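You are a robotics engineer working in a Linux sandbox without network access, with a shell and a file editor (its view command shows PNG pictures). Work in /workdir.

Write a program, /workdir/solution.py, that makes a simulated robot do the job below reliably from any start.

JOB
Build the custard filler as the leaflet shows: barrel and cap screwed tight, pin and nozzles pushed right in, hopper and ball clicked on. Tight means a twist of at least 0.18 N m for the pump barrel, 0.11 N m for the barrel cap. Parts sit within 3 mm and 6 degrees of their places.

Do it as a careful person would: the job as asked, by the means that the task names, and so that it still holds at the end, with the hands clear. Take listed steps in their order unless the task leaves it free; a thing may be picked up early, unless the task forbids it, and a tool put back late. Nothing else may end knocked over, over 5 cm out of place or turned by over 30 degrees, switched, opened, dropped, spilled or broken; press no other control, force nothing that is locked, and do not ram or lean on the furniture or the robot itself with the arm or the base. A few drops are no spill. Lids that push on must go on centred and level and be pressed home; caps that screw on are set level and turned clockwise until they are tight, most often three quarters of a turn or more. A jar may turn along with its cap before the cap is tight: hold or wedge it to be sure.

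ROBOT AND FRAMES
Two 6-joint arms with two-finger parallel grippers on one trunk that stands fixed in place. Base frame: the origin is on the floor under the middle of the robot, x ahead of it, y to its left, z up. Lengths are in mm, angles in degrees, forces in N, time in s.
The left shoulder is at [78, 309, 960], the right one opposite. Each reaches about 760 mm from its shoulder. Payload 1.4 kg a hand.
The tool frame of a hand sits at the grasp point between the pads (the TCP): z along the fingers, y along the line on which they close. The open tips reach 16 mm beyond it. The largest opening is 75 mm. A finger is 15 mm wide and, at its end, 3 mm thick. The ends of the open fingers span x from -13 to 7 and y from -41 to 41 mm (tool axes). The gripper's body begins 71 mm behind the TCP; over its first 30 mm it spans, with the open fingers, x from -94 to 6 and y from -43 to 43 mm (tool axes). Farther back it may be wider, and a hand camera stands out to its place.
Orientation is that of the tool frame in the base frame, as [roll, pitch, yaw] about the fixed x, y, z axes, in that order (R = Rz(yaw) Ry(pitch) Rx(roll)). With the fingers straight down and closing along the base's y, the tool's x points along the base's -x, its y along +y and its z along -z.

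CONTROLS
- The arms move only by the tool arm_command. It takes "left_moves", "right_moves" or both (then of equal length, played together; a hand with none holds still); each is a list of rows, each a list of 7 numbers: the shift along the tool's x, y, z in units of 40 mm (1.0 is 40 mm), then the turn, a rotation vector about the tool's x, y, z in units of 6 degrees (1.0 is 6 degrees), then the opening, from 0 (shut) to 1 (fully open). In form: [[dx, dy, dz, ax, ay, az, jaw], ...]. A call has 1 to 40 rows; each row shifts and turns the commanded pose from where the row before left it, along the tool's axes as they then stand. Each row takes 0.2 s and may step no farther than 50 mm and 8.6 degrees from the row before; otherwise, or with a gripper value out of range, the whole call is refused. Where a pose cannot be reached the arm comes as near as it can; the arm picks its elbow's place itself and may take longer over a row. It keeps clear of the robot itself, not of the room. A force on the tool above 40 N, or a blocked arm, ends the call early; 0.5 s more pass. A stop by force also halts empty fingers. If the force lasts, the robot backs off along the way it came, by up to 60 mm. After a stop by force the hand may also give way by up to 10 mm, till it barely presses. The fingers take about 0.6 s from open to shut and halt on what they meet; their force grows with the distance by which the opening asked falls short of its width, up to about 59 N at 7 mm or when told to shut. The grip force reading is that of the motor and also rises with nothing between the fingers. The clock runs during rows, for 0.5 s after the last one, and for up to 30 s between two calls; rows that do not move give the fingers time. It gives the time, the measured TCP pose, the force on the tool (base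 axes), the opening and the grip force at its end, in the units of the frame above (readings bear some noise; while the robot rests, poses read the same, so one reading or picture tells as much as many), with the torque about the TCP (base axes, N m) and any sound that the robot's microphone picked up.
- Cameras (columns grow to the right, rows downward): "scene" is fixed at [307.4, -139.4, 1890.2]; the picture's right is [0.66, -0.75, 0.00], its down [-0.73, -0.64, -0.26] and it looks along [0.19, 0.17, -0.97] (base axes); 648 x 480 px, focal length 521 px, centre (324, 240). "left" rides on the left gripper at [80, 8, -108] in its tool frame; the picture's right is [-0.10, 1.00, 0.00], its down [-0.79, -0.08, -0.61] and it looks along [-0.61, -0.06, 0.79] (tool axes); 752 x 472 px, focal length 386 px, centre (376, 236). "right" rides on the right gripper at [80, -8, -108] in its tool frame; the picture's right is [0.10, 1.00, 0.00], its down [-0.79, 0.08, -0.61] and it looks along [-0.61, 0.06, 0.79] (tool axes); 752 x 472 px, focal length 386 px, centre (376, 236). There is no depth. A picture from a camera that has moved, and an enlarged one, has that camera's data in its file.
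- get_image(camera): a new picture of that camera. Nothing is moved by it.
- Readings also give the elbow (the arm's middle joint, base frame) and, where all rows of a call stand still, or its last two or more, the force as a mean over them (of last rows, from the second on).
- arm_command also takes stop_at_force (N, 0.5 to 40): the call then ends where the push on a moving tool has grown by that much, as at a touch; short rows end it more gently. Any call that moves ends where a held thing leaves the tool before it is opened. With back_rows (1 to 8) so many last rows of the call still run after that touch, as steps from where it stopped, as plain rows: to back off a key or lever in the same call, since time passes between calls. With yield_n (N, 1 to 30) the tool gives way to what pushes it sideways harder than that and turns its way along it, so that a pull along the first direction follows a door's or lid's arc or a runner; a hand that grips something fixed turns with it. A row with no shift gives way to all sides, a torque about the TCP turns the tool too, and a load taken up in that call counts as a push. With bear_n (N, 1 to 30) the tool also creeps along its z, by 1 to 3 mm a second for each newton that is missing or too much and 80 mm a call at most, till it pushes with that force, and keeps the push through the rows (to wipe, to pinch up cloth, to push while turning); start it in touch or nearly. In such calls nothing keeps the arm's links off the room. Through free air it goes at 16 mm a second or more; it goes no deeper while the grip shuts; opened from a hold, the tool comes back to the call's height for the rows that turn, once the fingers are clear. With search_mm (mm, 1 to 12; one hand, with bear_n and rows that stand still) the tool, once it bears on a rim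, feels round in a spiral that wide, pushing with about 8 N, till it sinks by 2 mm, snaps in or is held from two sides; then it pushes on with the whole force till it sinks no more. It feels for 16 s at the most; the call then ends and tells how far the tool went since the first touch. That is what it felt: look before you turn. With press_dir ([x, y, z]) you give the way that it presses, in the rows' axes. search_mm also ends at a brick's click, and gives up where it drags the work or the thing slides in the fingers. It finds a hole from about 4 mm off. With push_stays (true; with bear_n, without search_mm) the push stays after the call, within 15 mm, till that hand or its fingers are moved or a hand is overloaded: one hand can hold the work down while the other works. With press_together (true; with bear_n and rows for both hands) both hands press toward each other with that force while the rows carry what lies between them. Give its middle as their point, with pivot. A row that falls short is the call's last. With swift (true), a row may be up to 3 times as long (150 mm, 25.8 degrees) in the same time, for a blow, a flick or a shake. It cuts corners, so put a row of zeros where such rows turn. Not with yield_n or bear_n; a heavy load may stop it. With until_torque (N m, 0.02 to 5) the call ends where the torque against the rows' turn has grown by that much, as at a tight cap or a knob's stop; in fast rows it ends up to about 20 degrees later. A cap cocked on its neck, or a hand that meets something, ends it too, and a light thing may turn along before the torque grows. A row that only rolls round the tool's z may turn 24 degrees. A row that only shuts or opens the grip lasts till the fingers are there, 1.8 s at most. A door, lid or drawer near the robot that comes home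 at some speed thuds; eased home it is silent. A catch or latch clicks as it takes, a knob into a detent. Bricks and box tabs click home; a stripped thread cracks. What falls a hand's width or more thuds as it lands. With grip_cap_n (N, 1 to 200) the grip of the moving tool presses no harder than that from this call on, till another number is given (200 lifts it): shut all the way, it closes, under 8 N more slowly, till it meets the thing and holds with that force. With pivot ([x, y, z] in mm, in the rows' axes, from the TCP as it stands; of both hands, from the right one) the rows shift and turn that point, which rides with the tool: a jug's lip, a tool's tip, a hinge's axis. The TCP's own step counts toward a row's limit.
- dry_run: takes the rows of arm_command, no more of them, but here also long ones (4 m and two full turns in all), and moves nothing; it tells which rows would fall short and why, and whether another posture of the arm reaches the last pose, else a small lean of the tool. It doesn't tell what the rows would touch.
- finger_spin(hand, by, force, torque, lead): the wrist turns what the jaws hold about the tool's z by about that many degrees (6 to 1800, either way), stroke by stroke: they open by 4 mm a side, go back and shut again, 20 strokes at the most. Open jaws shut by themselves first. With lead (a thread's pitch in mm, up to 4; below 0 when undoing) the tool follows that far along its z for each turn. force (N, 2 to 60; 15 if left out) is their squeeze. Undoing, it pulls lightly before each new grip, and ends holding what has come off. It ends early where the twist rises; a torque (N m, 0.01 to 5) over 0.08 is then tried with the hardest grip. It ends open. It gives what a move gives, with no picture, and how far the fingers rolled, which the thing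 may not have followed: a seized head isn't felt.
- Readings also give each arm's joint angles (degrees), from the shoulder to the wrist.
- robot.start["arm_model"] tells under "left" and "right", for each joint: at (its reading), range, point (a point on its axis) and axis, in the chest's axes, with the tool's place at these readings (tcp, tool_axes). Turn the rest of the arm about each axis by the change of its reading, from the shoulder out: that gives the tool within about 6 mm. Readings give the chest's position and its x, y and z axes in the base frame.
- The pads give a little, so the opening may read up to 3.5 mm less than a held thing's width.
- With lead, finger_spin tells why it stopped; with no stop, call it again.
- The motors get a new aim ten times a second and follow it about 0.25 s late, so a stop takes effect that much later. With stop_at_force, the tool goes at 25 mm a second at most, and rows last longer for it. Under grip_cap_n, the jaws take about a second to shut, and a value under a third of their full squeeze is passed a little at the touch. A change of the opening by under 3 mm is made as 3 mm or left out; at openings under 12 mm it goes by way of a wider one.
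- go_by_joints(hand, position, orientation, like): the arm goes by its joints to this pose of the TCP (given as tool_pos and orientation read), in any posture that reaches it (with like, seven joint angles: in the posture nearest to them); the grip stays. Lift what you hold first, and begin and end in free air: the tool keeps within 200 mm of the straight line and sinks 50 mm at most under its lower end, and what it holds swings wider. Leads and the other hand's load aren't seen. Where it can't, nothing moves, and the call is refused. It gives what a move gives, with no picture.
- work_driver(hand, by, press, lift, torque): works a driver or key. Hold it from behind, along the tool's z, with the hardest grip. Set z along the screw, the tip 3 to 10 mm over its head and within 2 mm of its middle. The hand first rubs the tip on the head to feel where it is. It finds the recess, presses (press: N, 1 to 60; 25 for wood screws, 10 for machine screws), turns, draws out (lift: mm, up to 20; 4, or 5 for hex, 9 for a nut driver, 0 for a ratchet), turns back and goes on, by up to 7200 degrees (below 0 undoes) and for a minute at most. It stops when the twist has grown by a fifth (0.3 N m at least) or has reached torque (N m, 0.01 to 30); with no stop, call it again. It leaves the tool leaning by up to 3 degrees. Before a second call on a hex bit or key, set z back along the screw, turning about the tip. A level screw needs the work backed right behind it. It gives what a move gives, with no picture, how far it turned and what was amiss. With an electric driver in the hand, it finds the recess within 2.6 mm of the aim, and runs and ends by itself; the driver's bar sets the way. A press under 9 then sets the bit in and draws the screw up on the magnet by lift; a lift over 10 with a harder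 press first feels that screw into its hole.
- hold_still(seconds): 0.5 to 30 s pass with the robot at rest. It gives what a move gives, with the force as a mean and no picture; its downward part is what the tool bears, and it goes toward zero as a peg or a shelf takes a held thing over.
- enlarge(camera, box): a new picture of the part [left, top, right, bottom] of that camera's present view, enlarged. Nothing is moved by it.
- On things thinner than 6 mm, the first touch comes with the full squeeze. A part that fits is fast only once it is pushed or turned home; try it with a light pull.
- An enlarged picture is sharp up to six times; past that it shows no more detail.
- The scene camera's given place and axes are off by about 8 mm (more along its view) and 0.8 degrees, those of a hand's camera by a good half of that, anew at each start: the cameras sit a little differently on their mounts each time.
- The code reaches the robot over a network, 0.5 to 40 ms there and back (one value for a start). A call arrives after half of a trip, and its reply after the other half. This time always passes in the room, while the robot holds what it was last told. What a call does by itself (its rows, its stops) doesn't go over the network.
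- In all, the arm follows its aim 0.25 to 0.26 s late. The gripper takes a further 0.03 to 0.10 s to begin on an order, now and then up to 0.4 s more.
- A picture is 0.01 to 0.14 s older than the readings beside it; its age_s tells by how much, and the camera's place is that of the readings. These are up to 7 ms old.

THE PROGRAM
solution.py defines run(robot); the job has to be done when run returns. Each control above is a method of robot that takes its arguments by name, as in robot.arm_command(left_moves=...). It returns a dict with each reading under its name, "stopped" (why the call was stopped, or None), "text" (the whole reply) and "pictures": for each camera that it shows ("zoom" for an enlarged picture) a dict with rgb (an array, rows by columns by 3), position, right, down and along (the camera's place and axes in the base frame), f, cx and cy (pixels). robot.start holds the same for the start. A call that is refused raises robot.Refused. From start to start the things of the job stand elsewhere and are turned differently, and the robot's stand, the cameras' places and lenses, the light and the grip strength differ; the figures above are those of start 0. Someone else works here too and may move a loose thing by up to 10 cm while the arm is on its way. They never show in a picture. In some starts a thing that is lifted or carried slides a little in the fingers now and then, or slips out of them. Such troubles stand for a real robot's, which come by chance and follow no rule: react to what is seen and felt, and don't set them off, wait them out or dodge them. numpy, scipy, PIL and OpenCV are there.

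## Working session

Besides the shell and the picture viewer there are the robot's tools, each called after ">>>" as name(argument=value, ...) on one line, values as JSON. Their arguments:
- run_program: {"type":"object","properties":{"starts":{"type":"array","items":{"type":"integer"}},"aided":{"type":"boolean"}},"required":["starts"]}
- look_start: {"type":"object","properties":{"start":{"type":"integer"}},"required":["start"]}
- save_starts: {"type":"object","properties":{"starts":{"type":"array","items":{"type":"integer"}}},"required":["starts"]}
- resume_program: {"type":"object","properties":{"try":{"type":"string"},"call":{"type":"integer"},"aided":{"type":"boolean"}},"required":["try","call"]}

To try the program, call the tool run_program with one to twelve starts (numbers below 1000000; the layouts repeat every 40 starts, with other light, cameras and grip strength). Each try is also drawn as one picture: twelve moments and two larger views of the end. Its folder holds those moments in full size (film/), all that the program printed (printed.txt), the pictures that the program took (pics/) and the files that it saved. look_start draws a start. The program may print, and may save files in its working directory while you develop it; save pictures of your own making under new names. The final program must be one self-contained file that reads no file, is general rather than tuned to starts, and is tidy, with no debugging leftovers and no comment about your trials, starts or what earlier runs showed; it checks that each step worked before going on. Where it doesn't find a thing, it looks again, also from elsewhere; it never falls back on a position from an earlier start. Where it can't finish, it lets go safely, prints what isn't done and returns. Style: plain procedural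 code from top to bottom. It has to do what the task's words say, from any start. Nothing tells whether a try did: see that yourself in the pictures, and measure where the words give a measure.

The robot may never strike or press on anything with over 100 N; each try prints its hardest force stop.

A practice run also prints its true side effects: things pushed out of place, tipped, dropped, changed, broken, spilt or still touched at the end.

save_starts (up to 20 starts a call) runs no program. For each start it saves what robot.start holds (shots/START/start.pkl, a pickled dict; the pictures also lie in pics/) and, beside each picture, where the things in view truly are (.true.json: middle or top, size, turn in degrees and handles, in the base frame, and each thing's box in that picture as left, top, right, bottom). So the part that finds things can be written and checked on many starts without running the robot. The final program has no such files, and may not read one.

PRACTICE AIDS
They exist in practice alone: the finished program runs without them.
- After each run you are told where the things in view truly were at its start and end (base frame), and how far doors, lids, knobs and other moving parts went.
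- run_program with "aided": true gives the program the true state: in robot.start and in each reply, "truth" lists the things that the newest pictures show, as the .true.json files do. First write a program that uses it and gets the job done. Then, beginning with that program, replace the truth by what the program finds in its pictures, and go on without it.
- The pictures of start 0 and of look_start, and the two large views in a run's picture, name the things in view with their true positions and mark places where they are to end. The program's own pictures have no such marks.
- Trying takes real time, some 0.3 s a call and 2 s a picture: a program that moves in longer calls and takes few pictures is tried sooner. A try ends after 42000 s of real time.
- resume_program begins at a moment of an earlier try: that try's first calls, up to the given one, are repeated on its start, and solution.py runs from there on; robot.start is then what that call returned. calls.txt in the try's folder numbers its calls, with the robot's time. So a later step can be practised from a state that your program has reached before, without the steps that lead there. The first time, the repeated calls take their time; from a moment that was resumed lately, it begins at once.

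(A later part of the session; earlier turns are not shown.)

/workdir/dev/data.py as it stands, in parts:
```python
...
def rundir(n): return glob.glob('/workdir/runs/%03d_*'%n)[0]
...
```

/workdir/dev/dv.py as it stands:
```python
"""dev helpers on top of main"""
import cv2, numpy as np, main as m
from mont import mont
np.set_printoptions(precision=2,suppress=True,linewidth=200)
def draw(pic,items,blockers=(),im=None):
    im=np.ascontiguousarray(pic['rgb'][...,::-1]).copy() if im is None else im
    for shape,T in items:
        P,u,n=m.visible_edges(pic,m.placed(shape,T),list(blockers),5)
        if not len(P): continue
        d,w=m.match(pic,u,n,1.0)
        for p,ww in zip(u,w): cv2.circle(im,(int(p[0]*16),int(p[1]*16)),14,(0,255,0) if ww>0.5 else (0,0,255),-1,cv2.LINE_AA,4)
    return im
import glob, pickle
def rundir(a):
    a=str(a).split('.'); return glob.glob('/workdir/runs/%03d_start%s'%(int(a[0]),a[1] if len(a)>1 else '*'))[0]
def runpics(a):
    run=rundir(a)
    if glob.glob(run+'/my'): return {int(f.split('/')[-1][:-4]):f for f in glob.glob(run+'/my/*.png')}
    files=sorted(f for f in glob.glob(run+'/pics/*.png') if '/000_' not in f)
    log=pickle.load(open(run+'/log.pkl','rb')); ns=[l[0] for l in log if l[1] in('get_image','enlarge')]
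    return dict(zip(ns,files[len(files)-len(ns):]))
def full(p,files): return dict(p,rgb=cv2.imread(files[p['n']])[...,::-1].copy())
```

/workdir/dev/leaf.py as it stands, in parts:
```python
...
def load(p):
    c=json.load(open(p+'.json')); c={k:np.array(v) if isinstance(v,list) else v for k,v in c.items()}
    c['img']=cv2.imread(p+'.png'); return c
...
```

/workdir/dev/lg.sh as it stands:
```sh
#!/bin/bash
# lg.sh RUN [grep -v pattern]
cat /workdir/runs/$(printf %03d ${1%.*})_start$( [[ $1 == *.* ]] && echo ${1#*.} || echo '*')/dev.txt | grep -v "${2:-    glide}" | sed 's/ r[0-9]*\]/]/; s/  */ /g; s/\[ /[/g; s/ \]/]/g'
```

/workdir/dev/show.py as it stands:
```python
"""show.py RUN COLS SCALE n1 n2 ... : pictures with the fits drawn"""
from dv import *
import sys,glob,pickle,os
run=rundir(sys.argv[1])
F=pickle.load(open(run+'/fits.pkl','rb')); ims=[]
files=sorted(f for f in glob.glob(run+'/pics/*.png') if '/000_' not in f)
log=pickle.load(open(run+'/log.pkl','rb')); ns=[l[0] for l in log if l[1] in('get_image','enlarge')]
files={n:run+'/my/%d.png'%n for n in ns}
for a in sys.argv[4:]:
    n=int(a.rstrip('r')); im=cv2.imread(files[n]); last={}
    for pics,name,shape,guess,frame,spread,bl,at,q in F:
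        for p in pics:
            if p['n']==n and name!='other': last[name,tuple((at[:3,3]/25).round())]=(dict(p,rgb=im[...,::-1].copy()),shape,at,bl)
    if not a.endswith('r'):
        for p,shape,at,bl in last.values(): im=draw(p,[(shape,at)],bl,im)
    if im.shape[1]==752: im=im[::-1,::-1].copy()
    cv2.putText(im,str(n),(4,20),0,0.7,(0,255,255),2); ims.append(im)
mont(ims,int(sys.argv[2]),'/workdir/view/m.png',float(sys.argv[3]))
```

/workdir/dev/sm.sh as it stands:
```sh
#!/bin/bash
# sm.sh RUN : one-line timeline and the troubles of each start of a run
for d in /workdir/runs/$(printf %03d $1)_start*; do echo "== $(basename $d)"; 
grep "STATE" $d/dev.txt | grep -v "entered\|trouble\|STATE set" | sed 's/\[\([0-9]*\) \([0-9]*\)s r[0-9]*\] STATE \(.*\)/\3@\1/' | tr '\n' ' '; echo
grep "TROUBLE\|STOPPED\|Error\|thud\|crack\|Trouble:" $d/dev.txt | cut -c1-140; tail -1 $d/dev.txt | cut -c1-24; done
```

>>> run_program(starts=[70,110,94,99])

```text
start 70: the program ran to its end; ended at 1566 s after 1042 calls; force stops 0; side effects: none; picture: runs/093_start70/film.png
truly, at the start (base frame, mm): filler body middle [338.0, 389.0, 855.0], turned -44.0 degrees; valve cone middle [102.0, 501.0, 764.0], turned -44.0 degrees; seal ring middle [-13.0, 613.0, 763.0], turned -44.0 degrees; valve cone middle [145.0, 459.0, 764.0], turned -44.0 degrees; seal ring middle [48.0, 553.0, 763.0], turned -44.0 degrees; return spring middle [511.0, 290.0, 767.0], turned -44.0 degrees; piston middle [186.0, 544.0, 788.0], turned -44.0 degrees; dose collar middle [561.0, 241.0, 759.0], turned -44.0 degrees; pump handle middle [699.0, 224.0, 776.0], turned -44.0 degrees; pivot pin middle [554.0, 112.0, 772.0], turned -44.0 degrees; drip catcher middle [592.0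, 330.0, 761.0], turned -44.0 degrees; filling nozzle middle [448.0, 211.0, 772.0], turned -44.0 degrees; filling nozzle middle [498.0, 162.0, 772.0], turned -44.0 degrees; hopper top middle [249.0, 637.0, 767.0], turned -44.0 degrees; pump barrel middle [57.0, 670.0, 789.0], turned -44.0 degrees; barrel cap middle [122.0, 607.0, 761.0], turned -44.0 degrees
truly, at the end (base frame, mm): filler body middle [324.0, 435.0, 855.0], turned -52.0 degrees; valve cone middle [308.0, 528.0, 834.0], turned -11.0 degrees; seal ring middle [308.0, 528.0, 818.0], turned -122.0 degrees; seal ring middle [401.0, 410.0, 818.0], turned -37.0 degrees; return spring middle [401.0, 411.0, 849.0], turned -32.0 degrees; piston middle [402.0, 410.0, 900.0], turned -112.0 degrees; dose collar middle [402.0, 409.0, 912.0], turned -41.0 degrees; pump handle middle [699.0, 225.0, 776.0], turned -44.0 degrees; pivot pin middle [553.0, 113.0, 772.0], turned -44.0 degrees; drip catcher middle [591.0, 330.0, 761.0], turned -44.0 degrees; filling nozzle middle [447.0, 212.0, 772.0], turned -44.0 degrees; filling nozzle middle [497.0, 163.0, 772.0], turned -44.0 degrees; hopper top middle [248.0, 638.0, 767.0], turned -44.0 degrees; pump barrel middle [401.0, 410.0, 859.0], turned 100.0 degrees; barrel cap middle [401.0, 410.0, 896.0], turned -171.0 degrees; ball grip middle [614.0, 189.0, 767.0], turned -44.0 degrees
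Stopped: the handle is out of reach.
Not done: handle, pin, ball, tray, nozzle 1, nozzle 2, hopper, lid.

start 110: the program ran to its end; ended at 1628 s after 1103 calls; force stops 0; side effects: none; picture: runs/093_start110/film.png
truly, at the start (base frame, mm): filler body middle [338.0, 389.0, 855.0], turned -44.0 degrees; valve cone middle [102.0, 501.0, 764.0], turned -44.0 degrees; seal ring middle [-13.0, 613.0, 763.0], turned -44.0 degrees; valve cone middle [145.0, 459.0, 764.0], turned -44.0 degrees; seal ring middle [48.0, 553.0, 763.0], turned -44.0 degrees; return spring middle [511.0, 290.0, 767.0], turned -44.0 degrees; piston middle [186.0, 544.0, 788.0], turned -44.0 degrees; dose collar middle [561.0, 241.0, 759.0], turned -44.0 degrees; pump handle middle [699.0, 224.0, 776.0], turned -44.0 degrees; pivot pin middle [554.0, 112.0, 772.0], turned -44.0 degrees; drip catcher middle [592.0, 330.0, 761.0], turned -44.0 degrees; filling nozzle middle [448.0, 211.0, 772.0], turned -44.0 degrees; filling nozzle middle [498.0, 162.0, 772.0], turned -44.0 degrees; hopper top middle [249.0, 637.0, 767.0], turned -44.0 degrees; pump barrel middle [57.0, 670.0, 789.0], turned -44.0 degrees; barrel cap middle [122.0, 607.0, 761.0], turned -44.0 degrees
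truly, at the end (base frame, mm): filler body middle [329.0, 421.0, 855.0], turned -47.0 degrees; seal ring middle [305.0, 512.0, 818.0], turned -5.0 degrees; valve cone middle [305.0, 513.0, 834.0], turned 73.0 degrees; seal ring middle [408.0, 403.0, 818.0], turned -63.0 degrees; return spring middle [406.0, 402.0, 849.0], turned 29.0 degrees; piston middle [407.0, 403.0, 900.0], turned 1.0 degrees; dose collar middle [408.0, 403.0, 912.0], turned 35.0 degrees; pump handle middle [699.0, 225.0, 776.0], turned -44.0 degrees; pivot pin middle [553.0, 113.0, 772.0], turned -44.0 degrees; drip catcher middle [591.0, 330.0, 761.0], turned -44.0 degrees; filling nozzle middle [447.0, 212.0, 772.0], turned -44.0 degrees; filling nozzle middle [498.0, 163.0, 772.0], turned -44.0 degrees; hopper top middle [248.0, 637.0, 767.0], turned -44.0 degrees; pump barrel middle [407.0, 403.0, 859.0], turned -40.0 degrees; barrel cap middle [407.0, 403.0, 896.0], turned 176.0 degrees; ball grip middle [614.0, 189.0, 767.0], turned -44.0 degrees
Stopped: the handle is out of reach.
Not done: handle, pin, ball, tray, nozzle 1, nozzle 2, hopper, lid.

start 94: the program ran to its end; ended at 2012 s after 1625 calls; force stops 0; side effects: none; picture: runs/093_start94/film.png
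truly, at the start (base frame, mm): filler body middle [514.0, -51.0, 855.0], turned -89.0 degrees; valve cone middle [423.0, 194.0, 764.0], turned -89.0 degrees; seal ring middle [419.0, 354.0, 763.0], turned -89.0 degrees; valve cone middle [424.0, 134.0, 764.0], turned -89.0 degrees; seal ring middle [421.0, 269.0, 763.0], turned -89.0 degrees; return spring middle [569.0, -243.0, 767.0], turned -89.0 degrees; piston middle [514.0, 166.0, 788.0], turned -89.0 degrees; dose collar middle [570.0, -313.0, 759.0], turned -89.0 degrees; pump handle middle [658.0, -421.0, 776.0], turned -89.0 degrees; drip catcher middle [654.0, -271.0, 761.0], turned -89.0 degrees; filling nozzle middle [469.0, -255.0, 772.0], turned -89.0 degrees; filling nozzle middle [471.0, -325.0, 772.0], turned -89.0 degrees; hopper top middle [623.0, 189.0, 767.0], turned -89.0 degrees; pump barrel middle [509.0, 346.0, 789.0], turned -89.0 degrees; barrel cap middle [511.0, 256.0, 761.0], turned -89.0 degrees; ball grip middle [572.0, -388.0, 767.0], turned -89.0 degrees
truly, at the end (base frame, mm): filler body middle [516.0, -51.0, 855.0], turned -89.0 degrees; seal ring middle [563.0, -118.0, 818.0], turned 169.0 degrees; valve cone middle [563.0, -118.0, 834.0], turned -85.0 degrees; seal ring middle [559.0, 33.0, 818.0], turned -152.0 degrees; return spring middle [564.0, -118.0, 849.0], turned -52.0 degrees; piston middle [563.0, -118.0, 900.0], turned -113.0 degrees; dose collar middle [563.0, -118.0, 912.0], turned -130.0 degrees; pump handle middle [562.0, -108.0, 953.0], turned -89.0 degrees; pivot pin middle [557.0, -49.0, 945.0], turned -89.0 degrees; drip catcher middle [472.0, -109.0, 773.0], turned -89.0 degrees; filling nozzle middle [489.0, -135.0, 796.0], turned -88.0 degrees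; filling nozzle middle [488.0, -85.0, 796.0], turned -89.0 degrees; hopper top middle [560.0, 32.0, 938.0], turned -112.0 degrees; pump barrel middle [563.0, -118.0, 859.0], turned -134.0 degrees; barrel cap middle [563.0, -118.0, 896.0], turned -98.0 degrees; ball grip middle [563.0, -167.0, 968.0], turned -59.0 degrees
The custard filler is built.

start 99: the program ran to its end; ended at 4893 s after 3576 calls; force stops 0; side effects: none; picture: runs/093_start99/film.png
truly, at the start (base frame, mm): filler body middle [459.0, 80.0, 855.0], turned -89.0 degrees; valve cone middle [369.0, 326.0, 764.0], turned -89.0 degrees; seal ring middle [366.0, 486.0, 763.0], turned -89.0 degrees; valve cone middle [370.0, 266.0, 764.0], turned -89.0 degrees; seal ring middle [368.0, 401.0, 763.0], turned -89.0 degrees; return spring middle [513.0, -112.0, 767.0], turned -89.0 degrees; piston middle [460.0, 297.0, 788.0], turned -89.0 degrees; dose collar middle [514.0, -182.0, 759.0], turned -89.0 degrees; pump handle middle [602.0, -290.0, 776.0], turned -89.0 degrees; pivot pin middle [419.0, -269.0, 772.0], turned -89.0 degrees; drip catcher middle [599.0, -140.0, 761.0], turned -89.0 degrees; filling nozzle middle [413.0, -124.0, 772.0], turned -89.0 degrees; filling nozzle middle [415.0, -194.0, 772.0], turned -89.0 degrees; hopper top middle [569.0, 320.0, 767.0], turned -89.0 degrees; pump barrel middle [456.0, 477.0, 789.0], turned -89.0 degrees; barrel cap middle [458.0, 387.0, 761.0], turned -89.0 degrees
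truly, at the end (base frame, mm): filler body middle [463.0, 80.0, 855.0], turned -89.0 degrees; seal ring middle [509.0, 13.0, 818.0], turned -52.0 degrees; valve cone middle [506.0, 162.0, 834.0], turned -11.0 degrees; seal ring middle [505.0, 164.0, 818.0], turned -152.0 degrees; return spring middle [510.0, 14.0, 849.0], turned -61.0 degrees; piston middle [509.0, 14.0, 900.0], turned -105.0 degrees; dose collar middle [509.0, 14.0, 912.0], turned -115.0 degrees; pump handle middle [509.0, 24.0, 953.0], turned -89.0 degrees; pivot pin middle [504.0, 83.0, 945.0], turned -89.0 degrees; drip catcher middle [418.0, 21.0, 773.0], turned -88.0 degrees; filling nozzle middle [436.0, -3.0, 796.0], turned -89.0 degrees; filling nozzle middle [434.0, 47.0, 796.0], turned -89.0 degrees; hopper top middle [572.0, 320.0, 767.0], turned -89.0 degrees; pump barrel middle [509.0, 13.0, 859.0], turned -101.0 degrees; barrel cap middle [509.0, 13.0, 896.0], turned -137.0 degrees; ball grip middle [510.0, -36.0, 968.0], turned -65.0 degrees
Stopped: the hopper cannot be taken up.
Not done: hopper, lid.
```

```bash
cd /workdir/dev; ./sm.sh 93 2>&1 | cut -c1-200 | head -70
```

```text
== 093_start110
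ready@92 room@189 room@217 ring 1@259 ring 2@300 cone 1@380 cone 2@422 barrel@675 spring@716 piston@763 cap@991 collar@1035 
[189 242s r388] TROUBLE the body still stands too close 
[217 284s r448] TROUBLE the body still stands too close 
[474 645s r846] TROUBLE the body is not to be seen from the seat of the barrel 
[591 821s r1098] STOPPED stopped in row 13 (left hand): the held thing left the tool; the commanded pose is now the measured one
[612 847s r1137] TROUBLE the body is not to be seen from the seat of the barrel 
[639 888s r1182] STOPPED stopped in row 8 (left hand): the held thing left the tool; the commanded pose is now the measured one
[667 924s r1236] STOPPED stopped in row 1 (left hand): the held thing left the tool; the commanded pose is now the measured one
[1044 1363s r1818] TROUBLE the handle is out of reach 
[1055 1411s r1885] TROUBLE the handle is out of reach 
[1066 1457s r1953] TROUBLE the handle is out of reach 
[1077 1504s r2016] TROUBLE the handle is out of reach 
[1088 1551s r2083] TROUBLE the handle is out of reach 
[1099 1598s r2151] TROUBLE the handle is out of reach 
[1102 1624s r2166]     g
== 093_start70
ready@76 room@213 room@241 ring 1@300 ring 2@346 cone 1@384 cone 2@479 barrel@664 spring@703 piston@752 cap@936 collar@974 
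[213 259s r448] TROUBLE the body still stands too close 
[241 301s r508] TROUBLE the body still stands too close 
[983 1303s r1776] TROUBLE the handle is out of reach 
[994 1350s r1839] TROUBLE the handle is out of reach 
[1005 1396s r1902] TROUBLE the handle is out of reach 
[1016 1442s r1968] TROUBLE the handle is out of reach 
[1027 1489s r2034] TROUBLE the handle is out of reach 
[1038 1537s r2102] TROUBLE the handle is out of reach 
[1041 1561s r2115]     g
== 093_start94
ready@76 ring 1@133 ring 2@192 cone 1@233 cone 2@293 barrel@498 spring@536 piston@583 cap@781 collar@821 handle@995 pin@1096 ball@1148 tray@1377 nozzle 1@1446 nozzle 2@1519 hopper@1569 lid@1621 
[846 1042s r1298] TROUBLE the body is not to be seen from the seat of the handle 
[865 1068s r1329] TROUBLE the body is not to be seen from the seat of the handle 
[903 1117s r1374] TROUBLE the body is not to be seen from the seat of the handle 
[921 1143s r1403] TROUBLE the body is not to be seen from the seat of the handle 
[960 1193s r1448] TROUBLE the body is not to be seen from the seat of the handle 
[1307 1634s r2411] TROUBLE the tray does not go into its seat 
[1624 2007s r3278]     g
== 093_start99
ready@75 ring 1@275 ring 2@334 cone 1@371 cone 2@420 barrel@619 spring@663 piston@709 cap@898 collar@936 handle@986 pin@1109 ball@1153 tray@1193 nozzle 1@1274 nozzle 2@1353 
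[212 285s r329] TROUBLE the ring 1 hangs on its boss 
[433 553s r653] STOPPED stopped in row 4 (left hand): the held thing left the tool; the commanded pose is now the measured one
[1765 2313s r3345] TROUBLE the hopper cannot be taken up 
[2253 3021s r4093] TROUBLE the hopper cannot be taken up 
[2769 3766s r5040] TROUBLE the hopper cannot be taken up 
[3072 4189s r5636] TROUBLE the hopper cannot be taken up 
[3294 4502s r6121] TROUBLE the hopper cannot be taken up 
[3572 4886s r6708] TROUBLE the hopper cannot be taken up 
[3575 4891s r6712]     g
```

View /workdir/runs/093_start99/film.png

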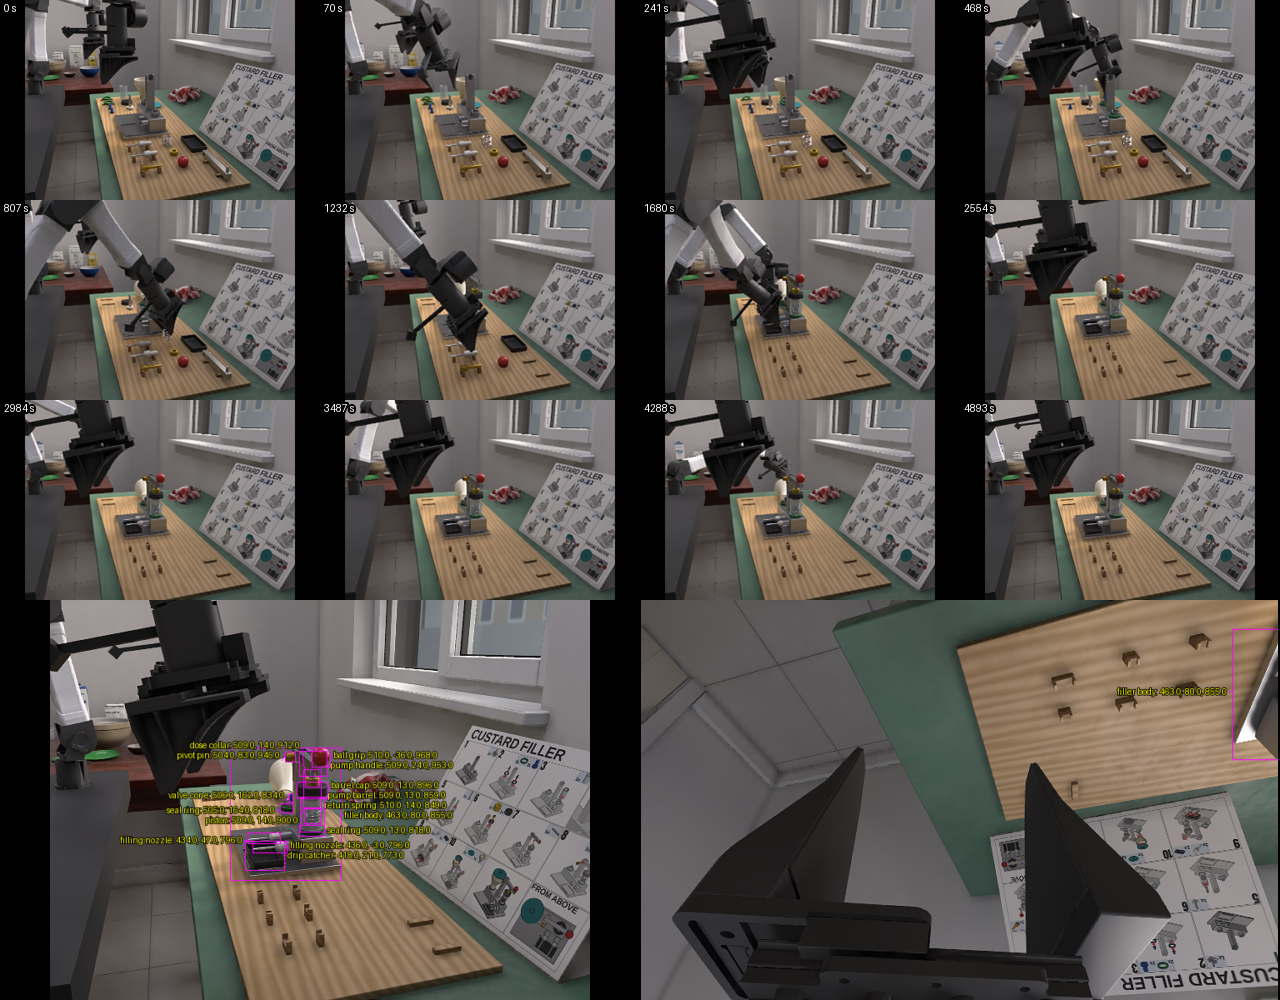

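```bash
cd /workdir/dev; ./lg.sh 93.99 cat | awk -F'[][ ]' '$2>=1353 && $2<1560' | grep -v "runup\|trim\|glide" | cut -c1-170 | head -90
```

```text
[1353 1707s] fit body [1352] q 0.59 d [-4.1 -3. -2. -0.2 0.2 1.1]
[1353 1707s] fit body [1352, 1353] q 0.58 d [-0.7 -1.7 0.7 -0.5 -0. 0.2]
[1353 1707s] look nozzle 2 
[1353 1707s] fit nozzle [1353] q 0.66 d [0.2 -1.4 0.5 -0.2 -0. -0.1]
[1353 1707s] SEATED nozzle 2 0.66 [0.2 -1.4 0.4 -0.2 -0. -0.1] verr 
[1353 1707s] STATE nozzle 2
[1353 1707s] grasp hopper left tilt 30 3.35 True
[1358 1719s] fit hopper [1358] q 0.14 d [5.4 -9.5 0.5 0. -0.1 0.]
[1358 1719s] fit hopper [1358] q 0.13 d [-4.2 8.6 -5.7 -0.1 23.2 -0.]
[1363 1724s] search ('hopper',) 0.76 [-327.3 57.7 18.6 50.6 -60.2 -86.7]
[1367 1729s] search ('hopper',) 0.72 [-324.5 57.3 19.2 49.3 -60.8 -84.6]
[1367 1729s] fit hopper [1362] q 0.76 d [-0. -0. -0.1 0. -1. 0.3]
[1367 1729s] fit hopper [1366] q 0.74 d [0.1 2.7 0.4 0.1 -1.8 0.8]
[1367 1729s] fit hopper [1362] q 0.77 d [-0.2 -2.8 -0.6 -0.1 -0.7 0.1]
[1367 1729s] fit hopper [1366] q 0.74 d [0.2 2.7 0.3 0.1 -1.7 0.8]
[1367 1729s] candidate hopper 0 0.76 [np.float64(0.77), np.float64(0.78)]
[1367 1729s] grasp hopper left tilt 54 0.38 False
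[1371 1748s] fit hopper [1371] q 0.74 d [-0.2 -2.2 -0.3 0.1 -0. 1.4]
[1377 1754s] fit hopper [1377] q 0.67 d [-0.3 0.5 -0.3 -0.3 0. -0.2]
[1379 1757s] pick miss [-7.8 -16. -3.3 2.1 -0.4 2.4]
[1381 1758s] gap 0.0 for 3.4 [-7.8 -15. -2.6 2.6 -0.6 2.9]
[1384 1762s] grasp hopper left tilt 50 0.32 False
[1388 1773s] fit hopper [1388] q 0.76 d [1.5 -0.9 -0.3 -0.1 0. -0.2]
[1393 1778s] fit hopper [1393] q 0.69 d [-2.1 0.3 0.2 0.1 -0. -0.1]
[1395 1781s] pick miss [-6.6 -15.7 -3.2 1.5 -0.4 2.]
[1397 1783s] gap 0.0 for 3.4 [-6.8 -18.2 -3.6 1.9 -0.4 2.2]
[1400 1786s] grasp hopper left tilt 50 0.25 False
[1404 1798s] fit hopper [1404] q 0.74 d [1.7 -0.7 1.1 0.3 -0. -0.4]
[1409 1802s] fit hopper [1409] q 0.69 d [-1. 0. -0.4 0.2 -0. -0.1]
[1411 1805s] pick miss [-5.3 -14.9 -5.2 1.9 -0.4 1.3]
[1413 1807s] gap 0.0 for 3.4 [-4.1 -12.5 -4.4 2. -0.2 1.1]
[1416 1810s] grasp hopper left tilt 50 0.28 False
[1420 1821s] fit hopper [1420] q 0.75 d [1.9 -0.2 0.1 -0.1 0. 0.3]
[1424 1825s] fit hopper [1424] q 0.70 d [-2.3 0.6 -0.7 -0.3 0. 0.1]
[1426 1828s] pick miss [-4.5 -15.7 -1.5 2.3 -0. 1.2]
[1428 1830s] gap 0.0 for 3.4 [-4.4 -18.3 -4.3 2.7 0.1 1.1]
[1431 1833s] grasp hopper left tilt 50 0.31 False
[1435 1844s] fit hopper [1435] q 0.76 d [2.4 -1.1 1.7 0.1 -0. -0.2]
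[1439 1848s] fit hopper [1439] q 0.66 d [-2.3 1.1 -1.5 -0. -0. 0.2]
[1441 1850s] pick miss [-4.5 -15.7 -1.9 2.9 0. 1.]
[1443 1853s] gap 0.0 for 3.4 [-5.5 -21.3 -3.5 3.3 0.3 1.1]
[1446 1856s] grasp hopper left tilt 50 0.31 False
[1450 1867s] fit hopper [1450] q 0.77 d [2.4 -1.1 0.9 0.1 -0. -0.5]
[1456 1873s] fit hopper [1456] q 0.70 d [-1.6 0.5 -0.4 0.2 -0. 0.]
[1458 1875s] pick miss [-10.2 -13.9 -3.7 1.5 -0.9 3.1]
[1460 1877s] gap 0.0 for 3.4 [-12.9 -18. -4.5 1.8 -1.1 3.8]
[1464 1881s] RESYNC [0.1 -2.4 3.2 -3.1 0.1 1.3]
[1469 1888s] search ('hopper',) 0.76 [-326.7 58.1 18.5 50.4 -60.8 -87.6]
[1473 1892s] search ('hopper',) 0.75 [-326.8 58. 19.3 50.5 -61.4 -87.8]
[1477 1897s] search ('hopper',) 0.60 [-467.6 61.8 20.9 38.7 76.9 103.9]
[1481 1903s] search ('hopper',) 0.71 [-324.9 56.8 19.2 50.4 -60.6 -87.6]
[1481 1903s] fit hopper [1476] q 0.35 d [10.3 -0.1 -1.1 -0. 0.6 0.]
[1481 1903s] fit hopper [1480] q 0.11 d [2.6 0.8 1.6 -2.9 -0.7 3.2]
[1481 1903s] candidate hopper 2 0.6 [np.float64(0.3)]
[1485 1909s] search ('hopper',) 0.59 [-339.7 18.2 26.2 57.4 -58. -75.6]
[1489 1914s] search ('hopper',) 0.71 [-324.2 56.9 19.3 49. -61.4 -85.9]
[1489 1914s] fit hopper [1488] q 0.24 d [22.2 -6.7 -3.4 8.4 2. -0.2]
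[1489 1914s] candidate hopper 3 0.59 [np.float64(0.31)]
[1493 1920s] search ('hopper',) 0.23 [-368.8 59.6 22.9 49.9 60.4 87.5]
[1497 1925s] search ('hopper',) 0.24 [-419.4 -105.1 22.7 9.7 99.6 137.5]
[1497 1925s] search ('hopper',) 0.00 None
[1501 1930s] search ('hopper',) 0.40 [-373.5 188.6 -12. 0. 0. 0.]
[1505 1934s] search ('hopper',) 0.79 [-329.4 59.1 19.4 49.8 -60.3 -87.3]
[1509 1940s] search ('hopper',) 0.74 [-337.6 -76.4 23.5 54.9 -55.6 -76.5]
[1513 1944s] search ('hopper',) 0.62 [-337.8 10.8 33.9 56.6 -61.6 -71.3]
[1513 1944s] fit hopper [1512] q 0.36 d [11.5 -2.6 3.2 5.9 -2.3 0.3]
[1513 1944s] candidate hopper 9 0.74 [np.float64(0.39)]
[1517 1949s] search ('hopper',) 0.30 [-187. -161.1 27.1 65.1 -49.4 -63.]
[1521 1954s] search ('hopper',) 0.63 [-328. 57.4 21.3 49.8 -61.8 -87.1]
[1525 1959s] search ('hopper',) 0.40 [-453.1 149.4 20.9 69.6 9.2 13.1]
[1529 1964s] search ('hopper',) 0.41 [-449.3 -227.1 22.3 19.3 -90.1 -128.1]
[1533 1969s] search ('hopper',) 0.36 [-224.3 32.9 24. 49.7 64.5 88.2]
[1537 1974s] search ('hopper',) 0.24 [-210.6 86.4 30.5 64.2 51.9 68.9]
[1541 1981s] search ('hopper',) 0.74 [-334.8 -112.1 16.5 52.4 -52.8 -78.]
[1545 1986s] search ('hopper',) 0.63 [-337.9 -125.9 24.7 58.1 -57.8 -76.3]
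[1545 1986s] fit hopper [1544] q 0.37 d [-14.6 -4.9 2.7 6.9 -1.9 0.3]
[1545 1986s] fit hopper [1544] q 0.37 d [6.1 -0.9 -3.2 0. 1.8 -0.5]
[1545 1986s] candidate hopper 16 0.74 [np.float64(0.43), np.float64(0.43)]
[1549 1991s] search ('hopper',) 0.31 [-194.8 -193.1 31.1 48.1 -81.4 -97.]
[1553 1997s] search ('hopper',) 0.43 [-422.6 -7.2 19.3 12.1 94.9 137.]
[1557 2003s] search ('hopper',) 0.58 [-237.9 -2. 23.4 56.9 58.3 75.2]
```

```bash
cd /workdir/dev; ./lg.sh 93.99 cat | awk -F'[][ ]' '$2>=420 && $2<480' | grep -v "runup\|trim\|glide\|fit " | cut -c1-170 | head -30; ls ../runs/093_start99/my | sort -n | awk -F. '$1>=420 && $1<470' | tr '\n' ' '; python3 show.py 93.99 3 0.55 1358r 1363r 1367r 1371 1377 1393
```

```text
[420 531s] look cone 2 
[420 531s] SEATED cone 2 0.7 [-0.5 0.8 -0.4 0.5 0. -0.] verr 
[420 531s] STATE cone 2
[420 531s] grasp barrel left tilt 42 3.12 True
[430 548s] pick miss [0.6 -0.4 -0.2 0.2 0.3 0.3]
[432 551s] gap 43.4 for 44 [-0.1 -0.2 -0.3 0.1 0.2 0.4]
[433 553s] STOPPED stopped in row 4 (left hand): the held thing left the tool; the commanded pose is now the measured one
[439 558s] grasp barrel left tilt 42 3.12 True
[440 560s] RESYNC [0. -0.9 -0.5 0.3 0.2 0.]
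[450 569s] pick miss [0.3 -0.2 0.2 -0. 0.2 0.2]
[452 572s] gap 43.1 for 44 [-0.6 0. -0.1 -0. 0.1 0.3]
[455 575s] pinch barrel [0.2 2.5 -0.4]
[459 583s] look barrel [18.2 -42.6 57.1 -0.8 -1. 0.] verr 
[466 591s] look barrel [-0.3 1.7 22.3 0.1 -0.2 0.2] verr 
[470 598s] dip 0.0 [-1.3 -1.8 6.6 -1.9 1.1 -0.1]
[473 599s] look barrel [0.1 0.3 6.5 0.3 0.1 0.] verr 
[473 599s] STATE entered barrel
[479 603s] look barrel 
[479 603s] SEATED barrel 0.65 [0.1 1.3 6. 0.1 -0. -0.] verr 
[479 603s] STATE set barrel
420.png 424.png 428.png 436.png 444.png 448.png 455.png 458.png 459.png 465.png 466.png 
```

View /workdir/view/m.png

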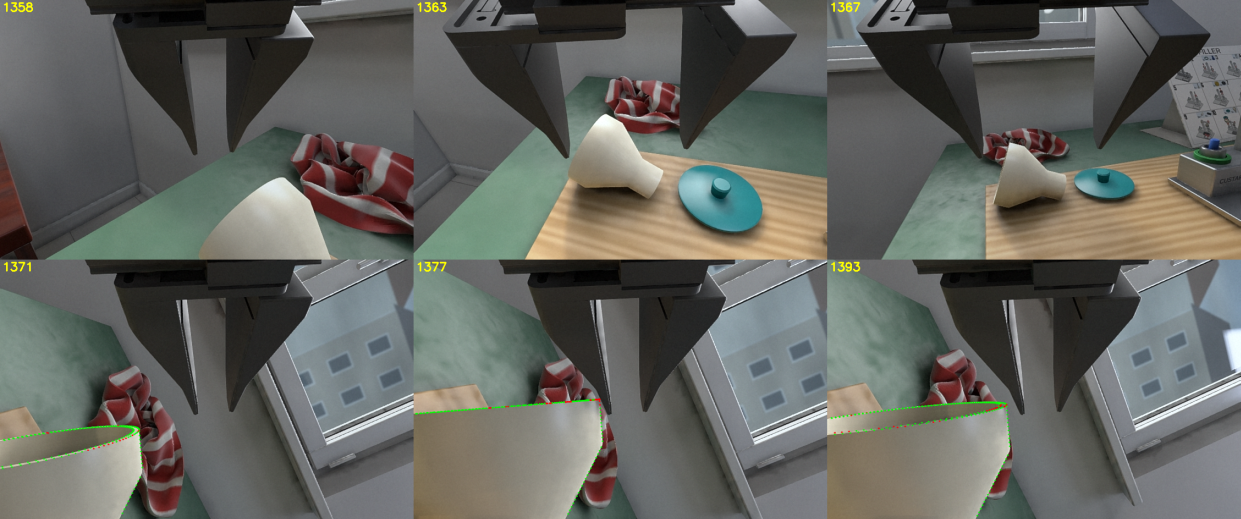

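```bash
cd /workdir/dev; python3 show.py 93.99 3 0.55 424r 428r 436r 444r 448r 455r; python3 - <<'E'
import pickle,dv
L=pickle.load(open(dv.rundir('93.99')+'/log.pkl','rb'))
for n,fn,k,r in L:
    if r.get('heard') and 'thud' in str(r['heard']): print(n,fn,r['time'],r['heard'])
E
ls ../runs/093_start99/my | sort -n | awk -F. '$1>=640 && $1<730' | tr '\n' ' '
```

```text
643.png 644.png 649.png 650.png 655.png 656.png 662.png 663.png 668.png 672.png 679.png 682.png 683.png 688.png 689.png 693.png 694.png 700.png 701.png 708.png 709.png 713.png 717.png 724.png 727.png 728.png 
```

View /workdir/view/m.png

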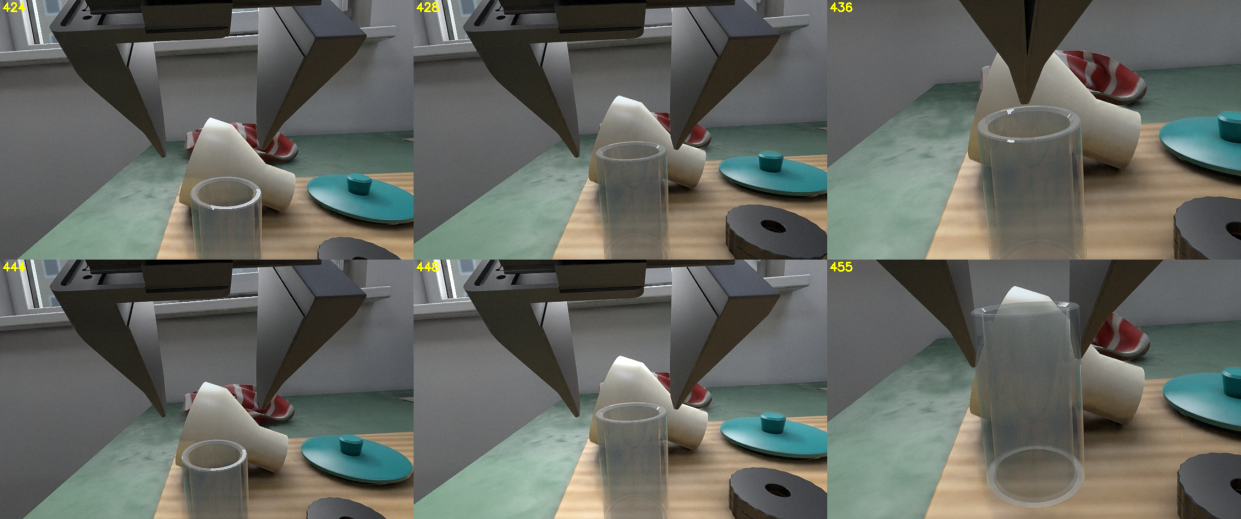

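```bash
cd /workdir/dev; ./lg.sh 93.99 cat | awk -F'[][ ]' '$2<335' | grep -v "runup\|trim\|glide\|fit \|look \|dip" | grep -v "search ('[^h]" | cut -c1-140 | head -50; ls ../runs/093_start99/my | sort -n | awk -F. '$1<335' | tr '\n' ' ' | sed 's/.png//g'
```

```text
[4 2s] find_body () 0.61 [501.4 83.6 761.5 0. 0. -88.5]
[75 108s] search ('hopper',) 0.82 [-391.7 68.7 -1.4 0. 0. 0.]
[75 108s] search ('handle',) 0.82 [323.2 88.3 19.7 0. 0. 0.8]
[75 108s] STATE ready
[75 108s] grasp ring 1 left tilt 22 3.27 True
[86 153s] pick miss [0.8 0.9 -0.2 -0.3 0.2 0.]
[88 155s] gap 4.5 for 6 [0.2 0.6 -0.4 -0.3 0.1 -0.1]
[91 158s] pinch ring 1 [0.5 -0.7 0.4]
[112 182s] wipe [-1.5 -0.4 14.2 -0.1 7.2 -0.2]
[113 184s] straight [0.2 -0.4 14.6 0.3 0.2 0.3]
[116 185s] STATE entered ring 1
[122 190s] SEATED ring 1 0.78 [0.9 0.5 12.8 -0.3 27.8 0.] verr 
[127 195s] SEATED ring 1 0.77 [0.6 0.2 13.1 -0.4 27.7 0.1] verr 
[141 212s] ring push [-1. -0. -0.] [-84.9 -3. 84.9 -89.7 108.9 34.9] [-3.4 2.6 7.4]
[145 214s] SEATED ring 1 0.74 [1.4 1.1 12.6 -0.4 30.2 0.1] verr 
[150 219s] SEATED ring 1 0.76 [0.9 0.1 13.1 -0.5 30. 0.1] verr 
[164 235s] ring push [-1. -0. -0.] [-84.6 -2.6 85.6 -89.8 108.8 34.6] [-3. 2.9 8.1]
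[168 237s] SEATED ring 1 0.75 [1.3 0.8 12.7 0.6 29.1 -0.1] verr 
[173 242s] SEATED ring 1 0.76 [0.8 0.2 13. 0.5 29. -0.1] verr 
[187 258s] ring push [-1. 0. -0.] [-84.7 -3.4 86.1 -89.6 109.5 34.8] [-3.2 2.1 8.6]
[191 260s] SEATED ring 1 0.77 [1.1 0.9 12.3 6.9 24.6 -1.] verr 
[196 265s] SEATED ring 1 0.65 [1.2 1.5 11.7 7.1 24.2 0.] verr 
[209 281s] pick miss [-0.2 -0.2 -0.8 -0. -0. 0.1]
[211 284s] gap 6.2 for 6 [-0.8 -0.5 -1.1 0. -0.2 0.2]
[212 285s] TROUBLE the ring 1 hangs on its boss 
[212 285s] STATE trouble
[229 302s] wipe [-0.8 2.1 16.8 2.3 7.3 -0.8]
[230 304s] straight [1.2 2. 17.8 0.5 0.4 -0.]
[233 305s] STATE entered ring 1
[234 307s] feed 14 [-0.1 0.9 18.1 0.1 0.1 -0.] [-1.5 -0.3 5.4]
[235 311s] rock [-0.2 0.5 17.7 0. 0.1 -0.]
[236 312s] feed 14 [-0.2 0.9 18.1 0.1 0.1 -0.1] [-2. -0.3 5.8]
[237 317s] rock [-0.3 0.4 17.7 0.1 0.1 -0.1]
[238 318s] feed 14 [-0.2 1. 17.9 0.2 0.1 -0.] [-1.7 0.3 6.1]
[239 319s] feed 14 [-0.2 1. 18. 0.2 0.1 -0.] [0.4 -0.3 5.5]
[240 323s] rock [-0.4 0.4 17.6 0.1 0.1 -0.1]
[241 324s] feed 14 [-0.2 0.8 17.9 0.2 0.1 -0.] [-0.3 0.4 5.1]
[242 325s] feed 14 [-0.2 0.9 17.9 0.2 0. 0.] [0.4 -0.4 6.7]
[243 326s] feed 14 [-0.2 0.9 17.9 0.2 0. 0.] [0.5 -0.3 5.3]
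[244 327s] feed 14 [-0.2 0.9 17.9 0.2 0. 0.] [0.3 -0.05 5.37]
[250 331s] SEATED ring 1 0.77 [-0.3 -0.3 9.1 -11.1 5.4 -0.] verr 
[255 337s] SEATED ring 1 0.75 [-0.5 -0.5 9.2 -11.1 5.5 0.] verr 
[271 358s] ring push [-0.4 -0.9 -0.] [-91.8 -0.9 86.7 12.9 136.3 -1.3] [-6.3 -1. 9.1]
[275 360s] SEATED ring 1 0.77 [1.4 -1.5 -0.2 0.1 -0. 0.] verr 
[275 360s] STATE ring 1
[275 360s] grasp ring 2 left tilt 26 3.16 True
[285 376s] pick miss [1.2 -1.5 0.2 0.2 0.1 0.2]
[287 379s] gap 0.3 for 6 [0.7 -1.2 0.2 0.1 -0. 0.1]
[290 382s] grasp ring 2 left tilt 26 3.16 True
[294 386s] grasp ring 2 left tilt 26 3.16 True
3 4 9 14 19 24 29 34 39 45 50 55 60 65 70 75 80 84 91 94 95 100 101 106 107 115 116 121 122 126 127 131 132 137 138 144 145 149 150 154 155 160 161 167 168 172 173 177 178 183 184 190 191 195 196 200 201 206 207 218 219 224 225 232 233 249 250 254 255 259 260 267 268 274 275 279 283 294 298 302 309 312 313 318 319 327 328 333 334 
```

```bash
cd /workdir/dev; python3 show.py 93.99 4 0.42 39r 45r 50r 80r 84r 94r 131r 154r 177r 200r 218r 259r 279r 283r 294r 298r;  ./lg.sh 93.99 cat | awk -F'[][ ]' '$2>=275 && $2<312' | cut -c1-140 | head -30
```

```text
[275 360s] fit body [274] q 0.66 d [-0.1 -0.8 0.1 -0.1 0.1 -0.1]
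[275 360s] fit body [274, 275] q 0.63 d [-0.1 0. 0.1 -0.1 0. 0.1]
[275 360s] look ring 1 
[275 360s] fit ring [275] q 0.77 d [1.4 -1.5 -0.2 0.1 -0. 0.]
[275 360s] SEATED ring 1 0.77 [1.4 -1.5 -0.2 0.1 -0. 0.] verr 
[275 360s] STATE ring 1
[275 360s] grasp ring 2 left tilt 26 3.16 True
[279 370s] fit ring [279] q 0.75 d [-4. 4.6 -2.7 -0.3 0.5 0.]
[280 371s] runup [1. 0.7 0.9 1. 0.5 0.9] [[0.6, 0.4, 0.3], [1.0, 0.7, 0.5]]
[281 372s] glide [0.4 1.2 0.9 -2.6 0.4 0.8] err [0.28 -0.25 0.15 -0.07 -0.13 -0.04] aim-read [0.43 0.37 0.59 -0.53 0.3 0.63] L
[283 374s] fit ring [283] q 0.76 d [-0.4 0.4 -0.3 -0.3 0.2 -0.]
[284 375s] glide [0.1 2.6 0.9 -3.3 -0.2 -0.2] err [0.1 -0.22 0.34 -0.1 -0. -0.1] aim-read [0.25 0.24 0.88 -0.61 -0.55 -0.36] 
[285 376s] pick miss [1.2 -1.5 0.2 0.2 0.1 0.2]
[287 379s] gap 0.3 for 6 [0.7 -1.2 0.2 0.1 -0. 0.1]
[290 382s] glide [0. -5.3 -2.4 7.7 0. 0.] err [0.06 0.15 0.12 0.07 -0. 0.] aim-read [0.01 -0.91 -0.48 0.31 -0.07 0.19] 
[290 382s] grasp ring 2 left tilt 26 3.16 True
[294 386s] fit ring [294] q 0.59 d [-16.8 -1.6 -0.5 0.1 -1. -0.]
[294 386s] grasp ring 2 left tilt 26 3.16 True
[298 390s] fit ring [298] q 0.58 d [-2.9 0.9 1.9 0.1 -2.3 -0.]
[299 391s] runup [1.5 0.9 1.2 1.1 1.3 1.1] [[0.4, 0.7, 0.1], [1.1, 0.5, 0.7]]
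[300 392s] glide [0.7 1.8 1.2 -3.2 1. 0.9] err [0.26 -0.05 -0.02 -0.11 0.15 -0.13] aim-read [0.51 0.31 0.65 -0.79 0.66 0.53] L
[302 394s] fit ring [302] q 0.63 d [0.1 -0.2 -1.9 0.3 -2.7 0.]
[303 395s] glide [-0.6 2.3 4. -8.7 -1.5 -0.5] err [-0.28 0.02 0.18 -0.28 -0.1 0.01] aim-read [-0.28 0.35 0.84 -1.03 -0.45 -0.27] 
[304 396s] pick miss [2.2 -0.1 1.4 -0.1 -0.1 0.]
[306 398s] gap 4.8 for 6 [1.3 0.9 1.3 -0.3 -0.2 0.1]
[307 400s] glide [0. -4.9 -1.5 6.4 0. 0.] err [0. 0.06 0.1 0.41 -0. -0.04] aim-read [0.2 -1.08 -0.43 0.49 0.13 0.11] 
[309 401s] fit ring [309] q 0.25 d [0. -0. 0. 0. 0. 0.]
[309 401s] fit ring [309] q 0.79 d [1. -0.6 2.4 -2.5 -3.8 1.]
[309 401s] pinch ring 2 [-0.5 -0.9 0.8]
```

View /workdir/view/m.png

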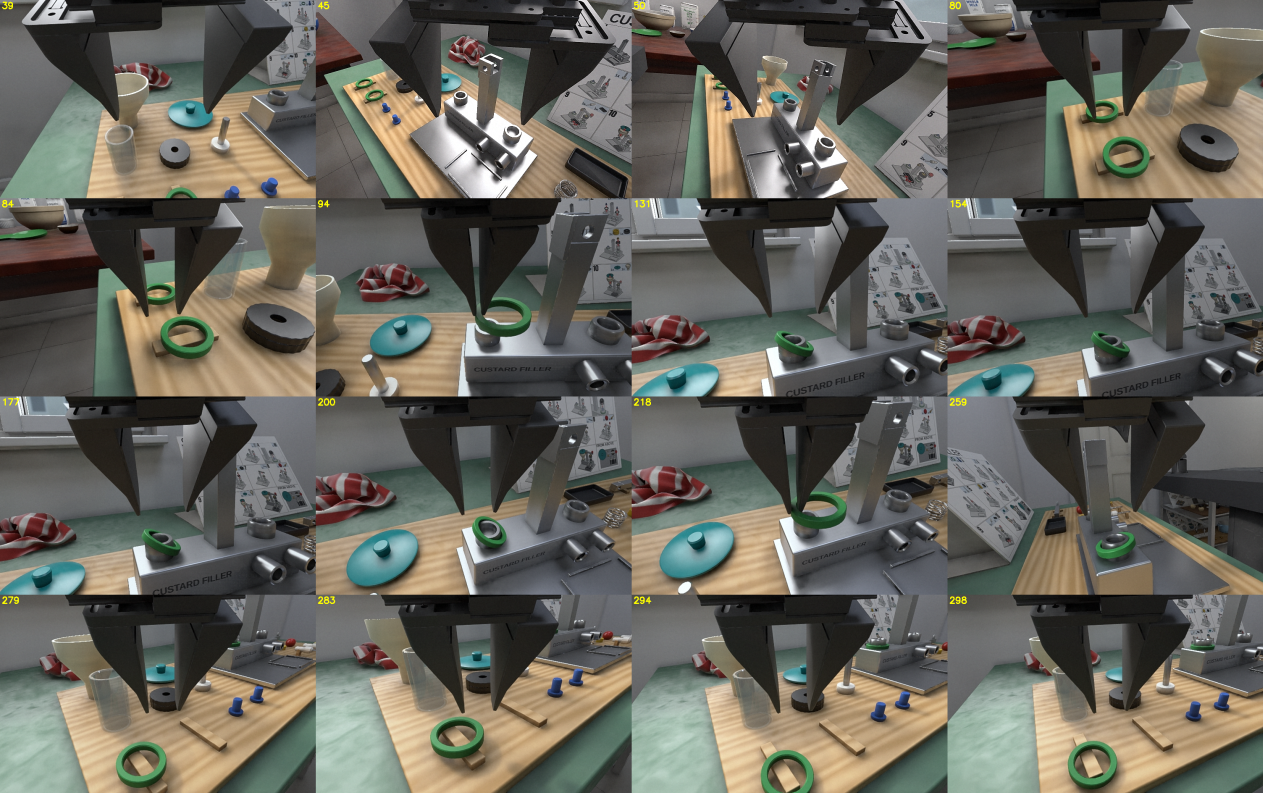

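```bash
cd /workdir/dev; ls ../runs/093_start99/my | sort -n | awk -F. '$1>298 && $1<425' | tr '\n' ' ' | sed 's/.png//g'; ./lg.sh 93.99 cat | awk -F'[][ ]' '$2>=309 && $2<425' | grep -v "runup\|trim\|glide\|fit \|dip" | cut -c1-140 | head -40; python3 show.py 93.99 4 0.42 302r 312r 333r 338r 342r 352r 370r 375r 379r 389r 393r 419r
```

```text
302 309 312 313 318 319 327 328 333 334 338 342 349 352 353 358 359 363 364 370 371 375 379 386 389 390 395 396 400 401 405 406 412 413 419 420 424 [309 401s] pinch ring 2 [-0.5 -0.9 0.8]
[313 412s] look ring 2 [-30.2 -42.5 67.6 -0.5 -0.3 -0.3] verr 
[319 420s] look ring 2 [0. 2.4 34.5 -3.4 -7.6 -0.2] verr 
[324 428s] wipe [1.7 -0.2 15.1 -3.4 -6.3 0.4]
[325 430s] straight [-0.9 1.2 14.4 0.1 -0.3 -0.]
[328 431s] look ring 2 [-0.6 0.4 14.8 -0.2 0. 0.6] verr 
[328 431s] STATE entered ring 2
[334 436s] look ring 2 
[334 436s] SEATED ring 2 0.73 [-0. -0.7 0.6 0.5 -0.2 0.] verr 
[334 436s] STATE ring 2
[334 436s] grasp cone 1 left tilt 22 3.24 True
[344 452s] pick miss [0.7 0.3 -0.1 -0. 0.1 -0.]
[346 454s] gap 10.9 for 12 [0.4 0.6 -0.6 -0.1 0.1 0.]
[349 457s] pinch cone 1 [0.2 0.2 -0.7]
[353 462s] look cone 1 [0.4 -45.1 54.1 0.8 -0.6 -0.1] verr 
[359 468s] look cone 1 [0.9 0.4 21.9 0.4 0. -0.] verr 
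[364 473s] look cone 1 [-0.1 -1.3 7.3 -0.8 0.7 -0.] verr 
[364 473s] STATE entered cone 1
[365 474s] feed 0 [1.4 0.1 1.8 -0. 0.1 -0.2] [2.7 -1.3 0.1]
[371 478s] look cone 1 
[371 478s] SEATED cone 1 0.72 [1. 0.1 -0.1 0.3 -0.1 0.] verr 
[371 478s] STATE cone 1
[371 478s] grasp cone 2 left tilt 42 3.19 True
[381 492s] pick miss [-0.2 0.2 0.5 0.1 0.1 -0.]
[383 495s] gap 10.9 for 12 [0.1 -0.6 0.5 0.3 0.1 0.2]
[386 497s] pinch cone 2 [0.3 1.6 -0.7]
[390 505s] look cone 2 [15.3 -47.8 57.5 0.1 -0.7 -0.4] verr 
[396 511s] look cone 2 [-1.1 4.5 28. 0.9 -0.7 0.4] verr 
[401 515s] look cone 2 [1.4 2.9 26.4 0.5 -0.3 0.4] verr 
[406 518s] look cone 2 [-0.1 1.5 23.9 0.2 -0.3 0.1] verr 
[413 525s] look cone 2 [0.1 -1.5 7.4 -1.1 0.2 -0.6] verr 
[413 525s] STATE entered cone 2
[414 527s] feed 0 [0.1 -0.4 2.1 -0. 0.1 0.] [1.1 -0.3 0.3]
[420 531s] look cone 2 
[420 531s] SEATED cone 2 0.7 [-0.5 0.8 -0.4 0.5 0. -0.] verr 
[420 531s] STATE cone 2
[420 531s] grasp barrel left tilt 42 3.12 TrueTraceback (most recent call last):
  File "/workdir/dev/show.py", line 10, in <module>
    n=int(a.rstrip('r')); im=cv2.imread(files[n]); last={}
                                        ~~~~~^^^
KeyError: 393
```

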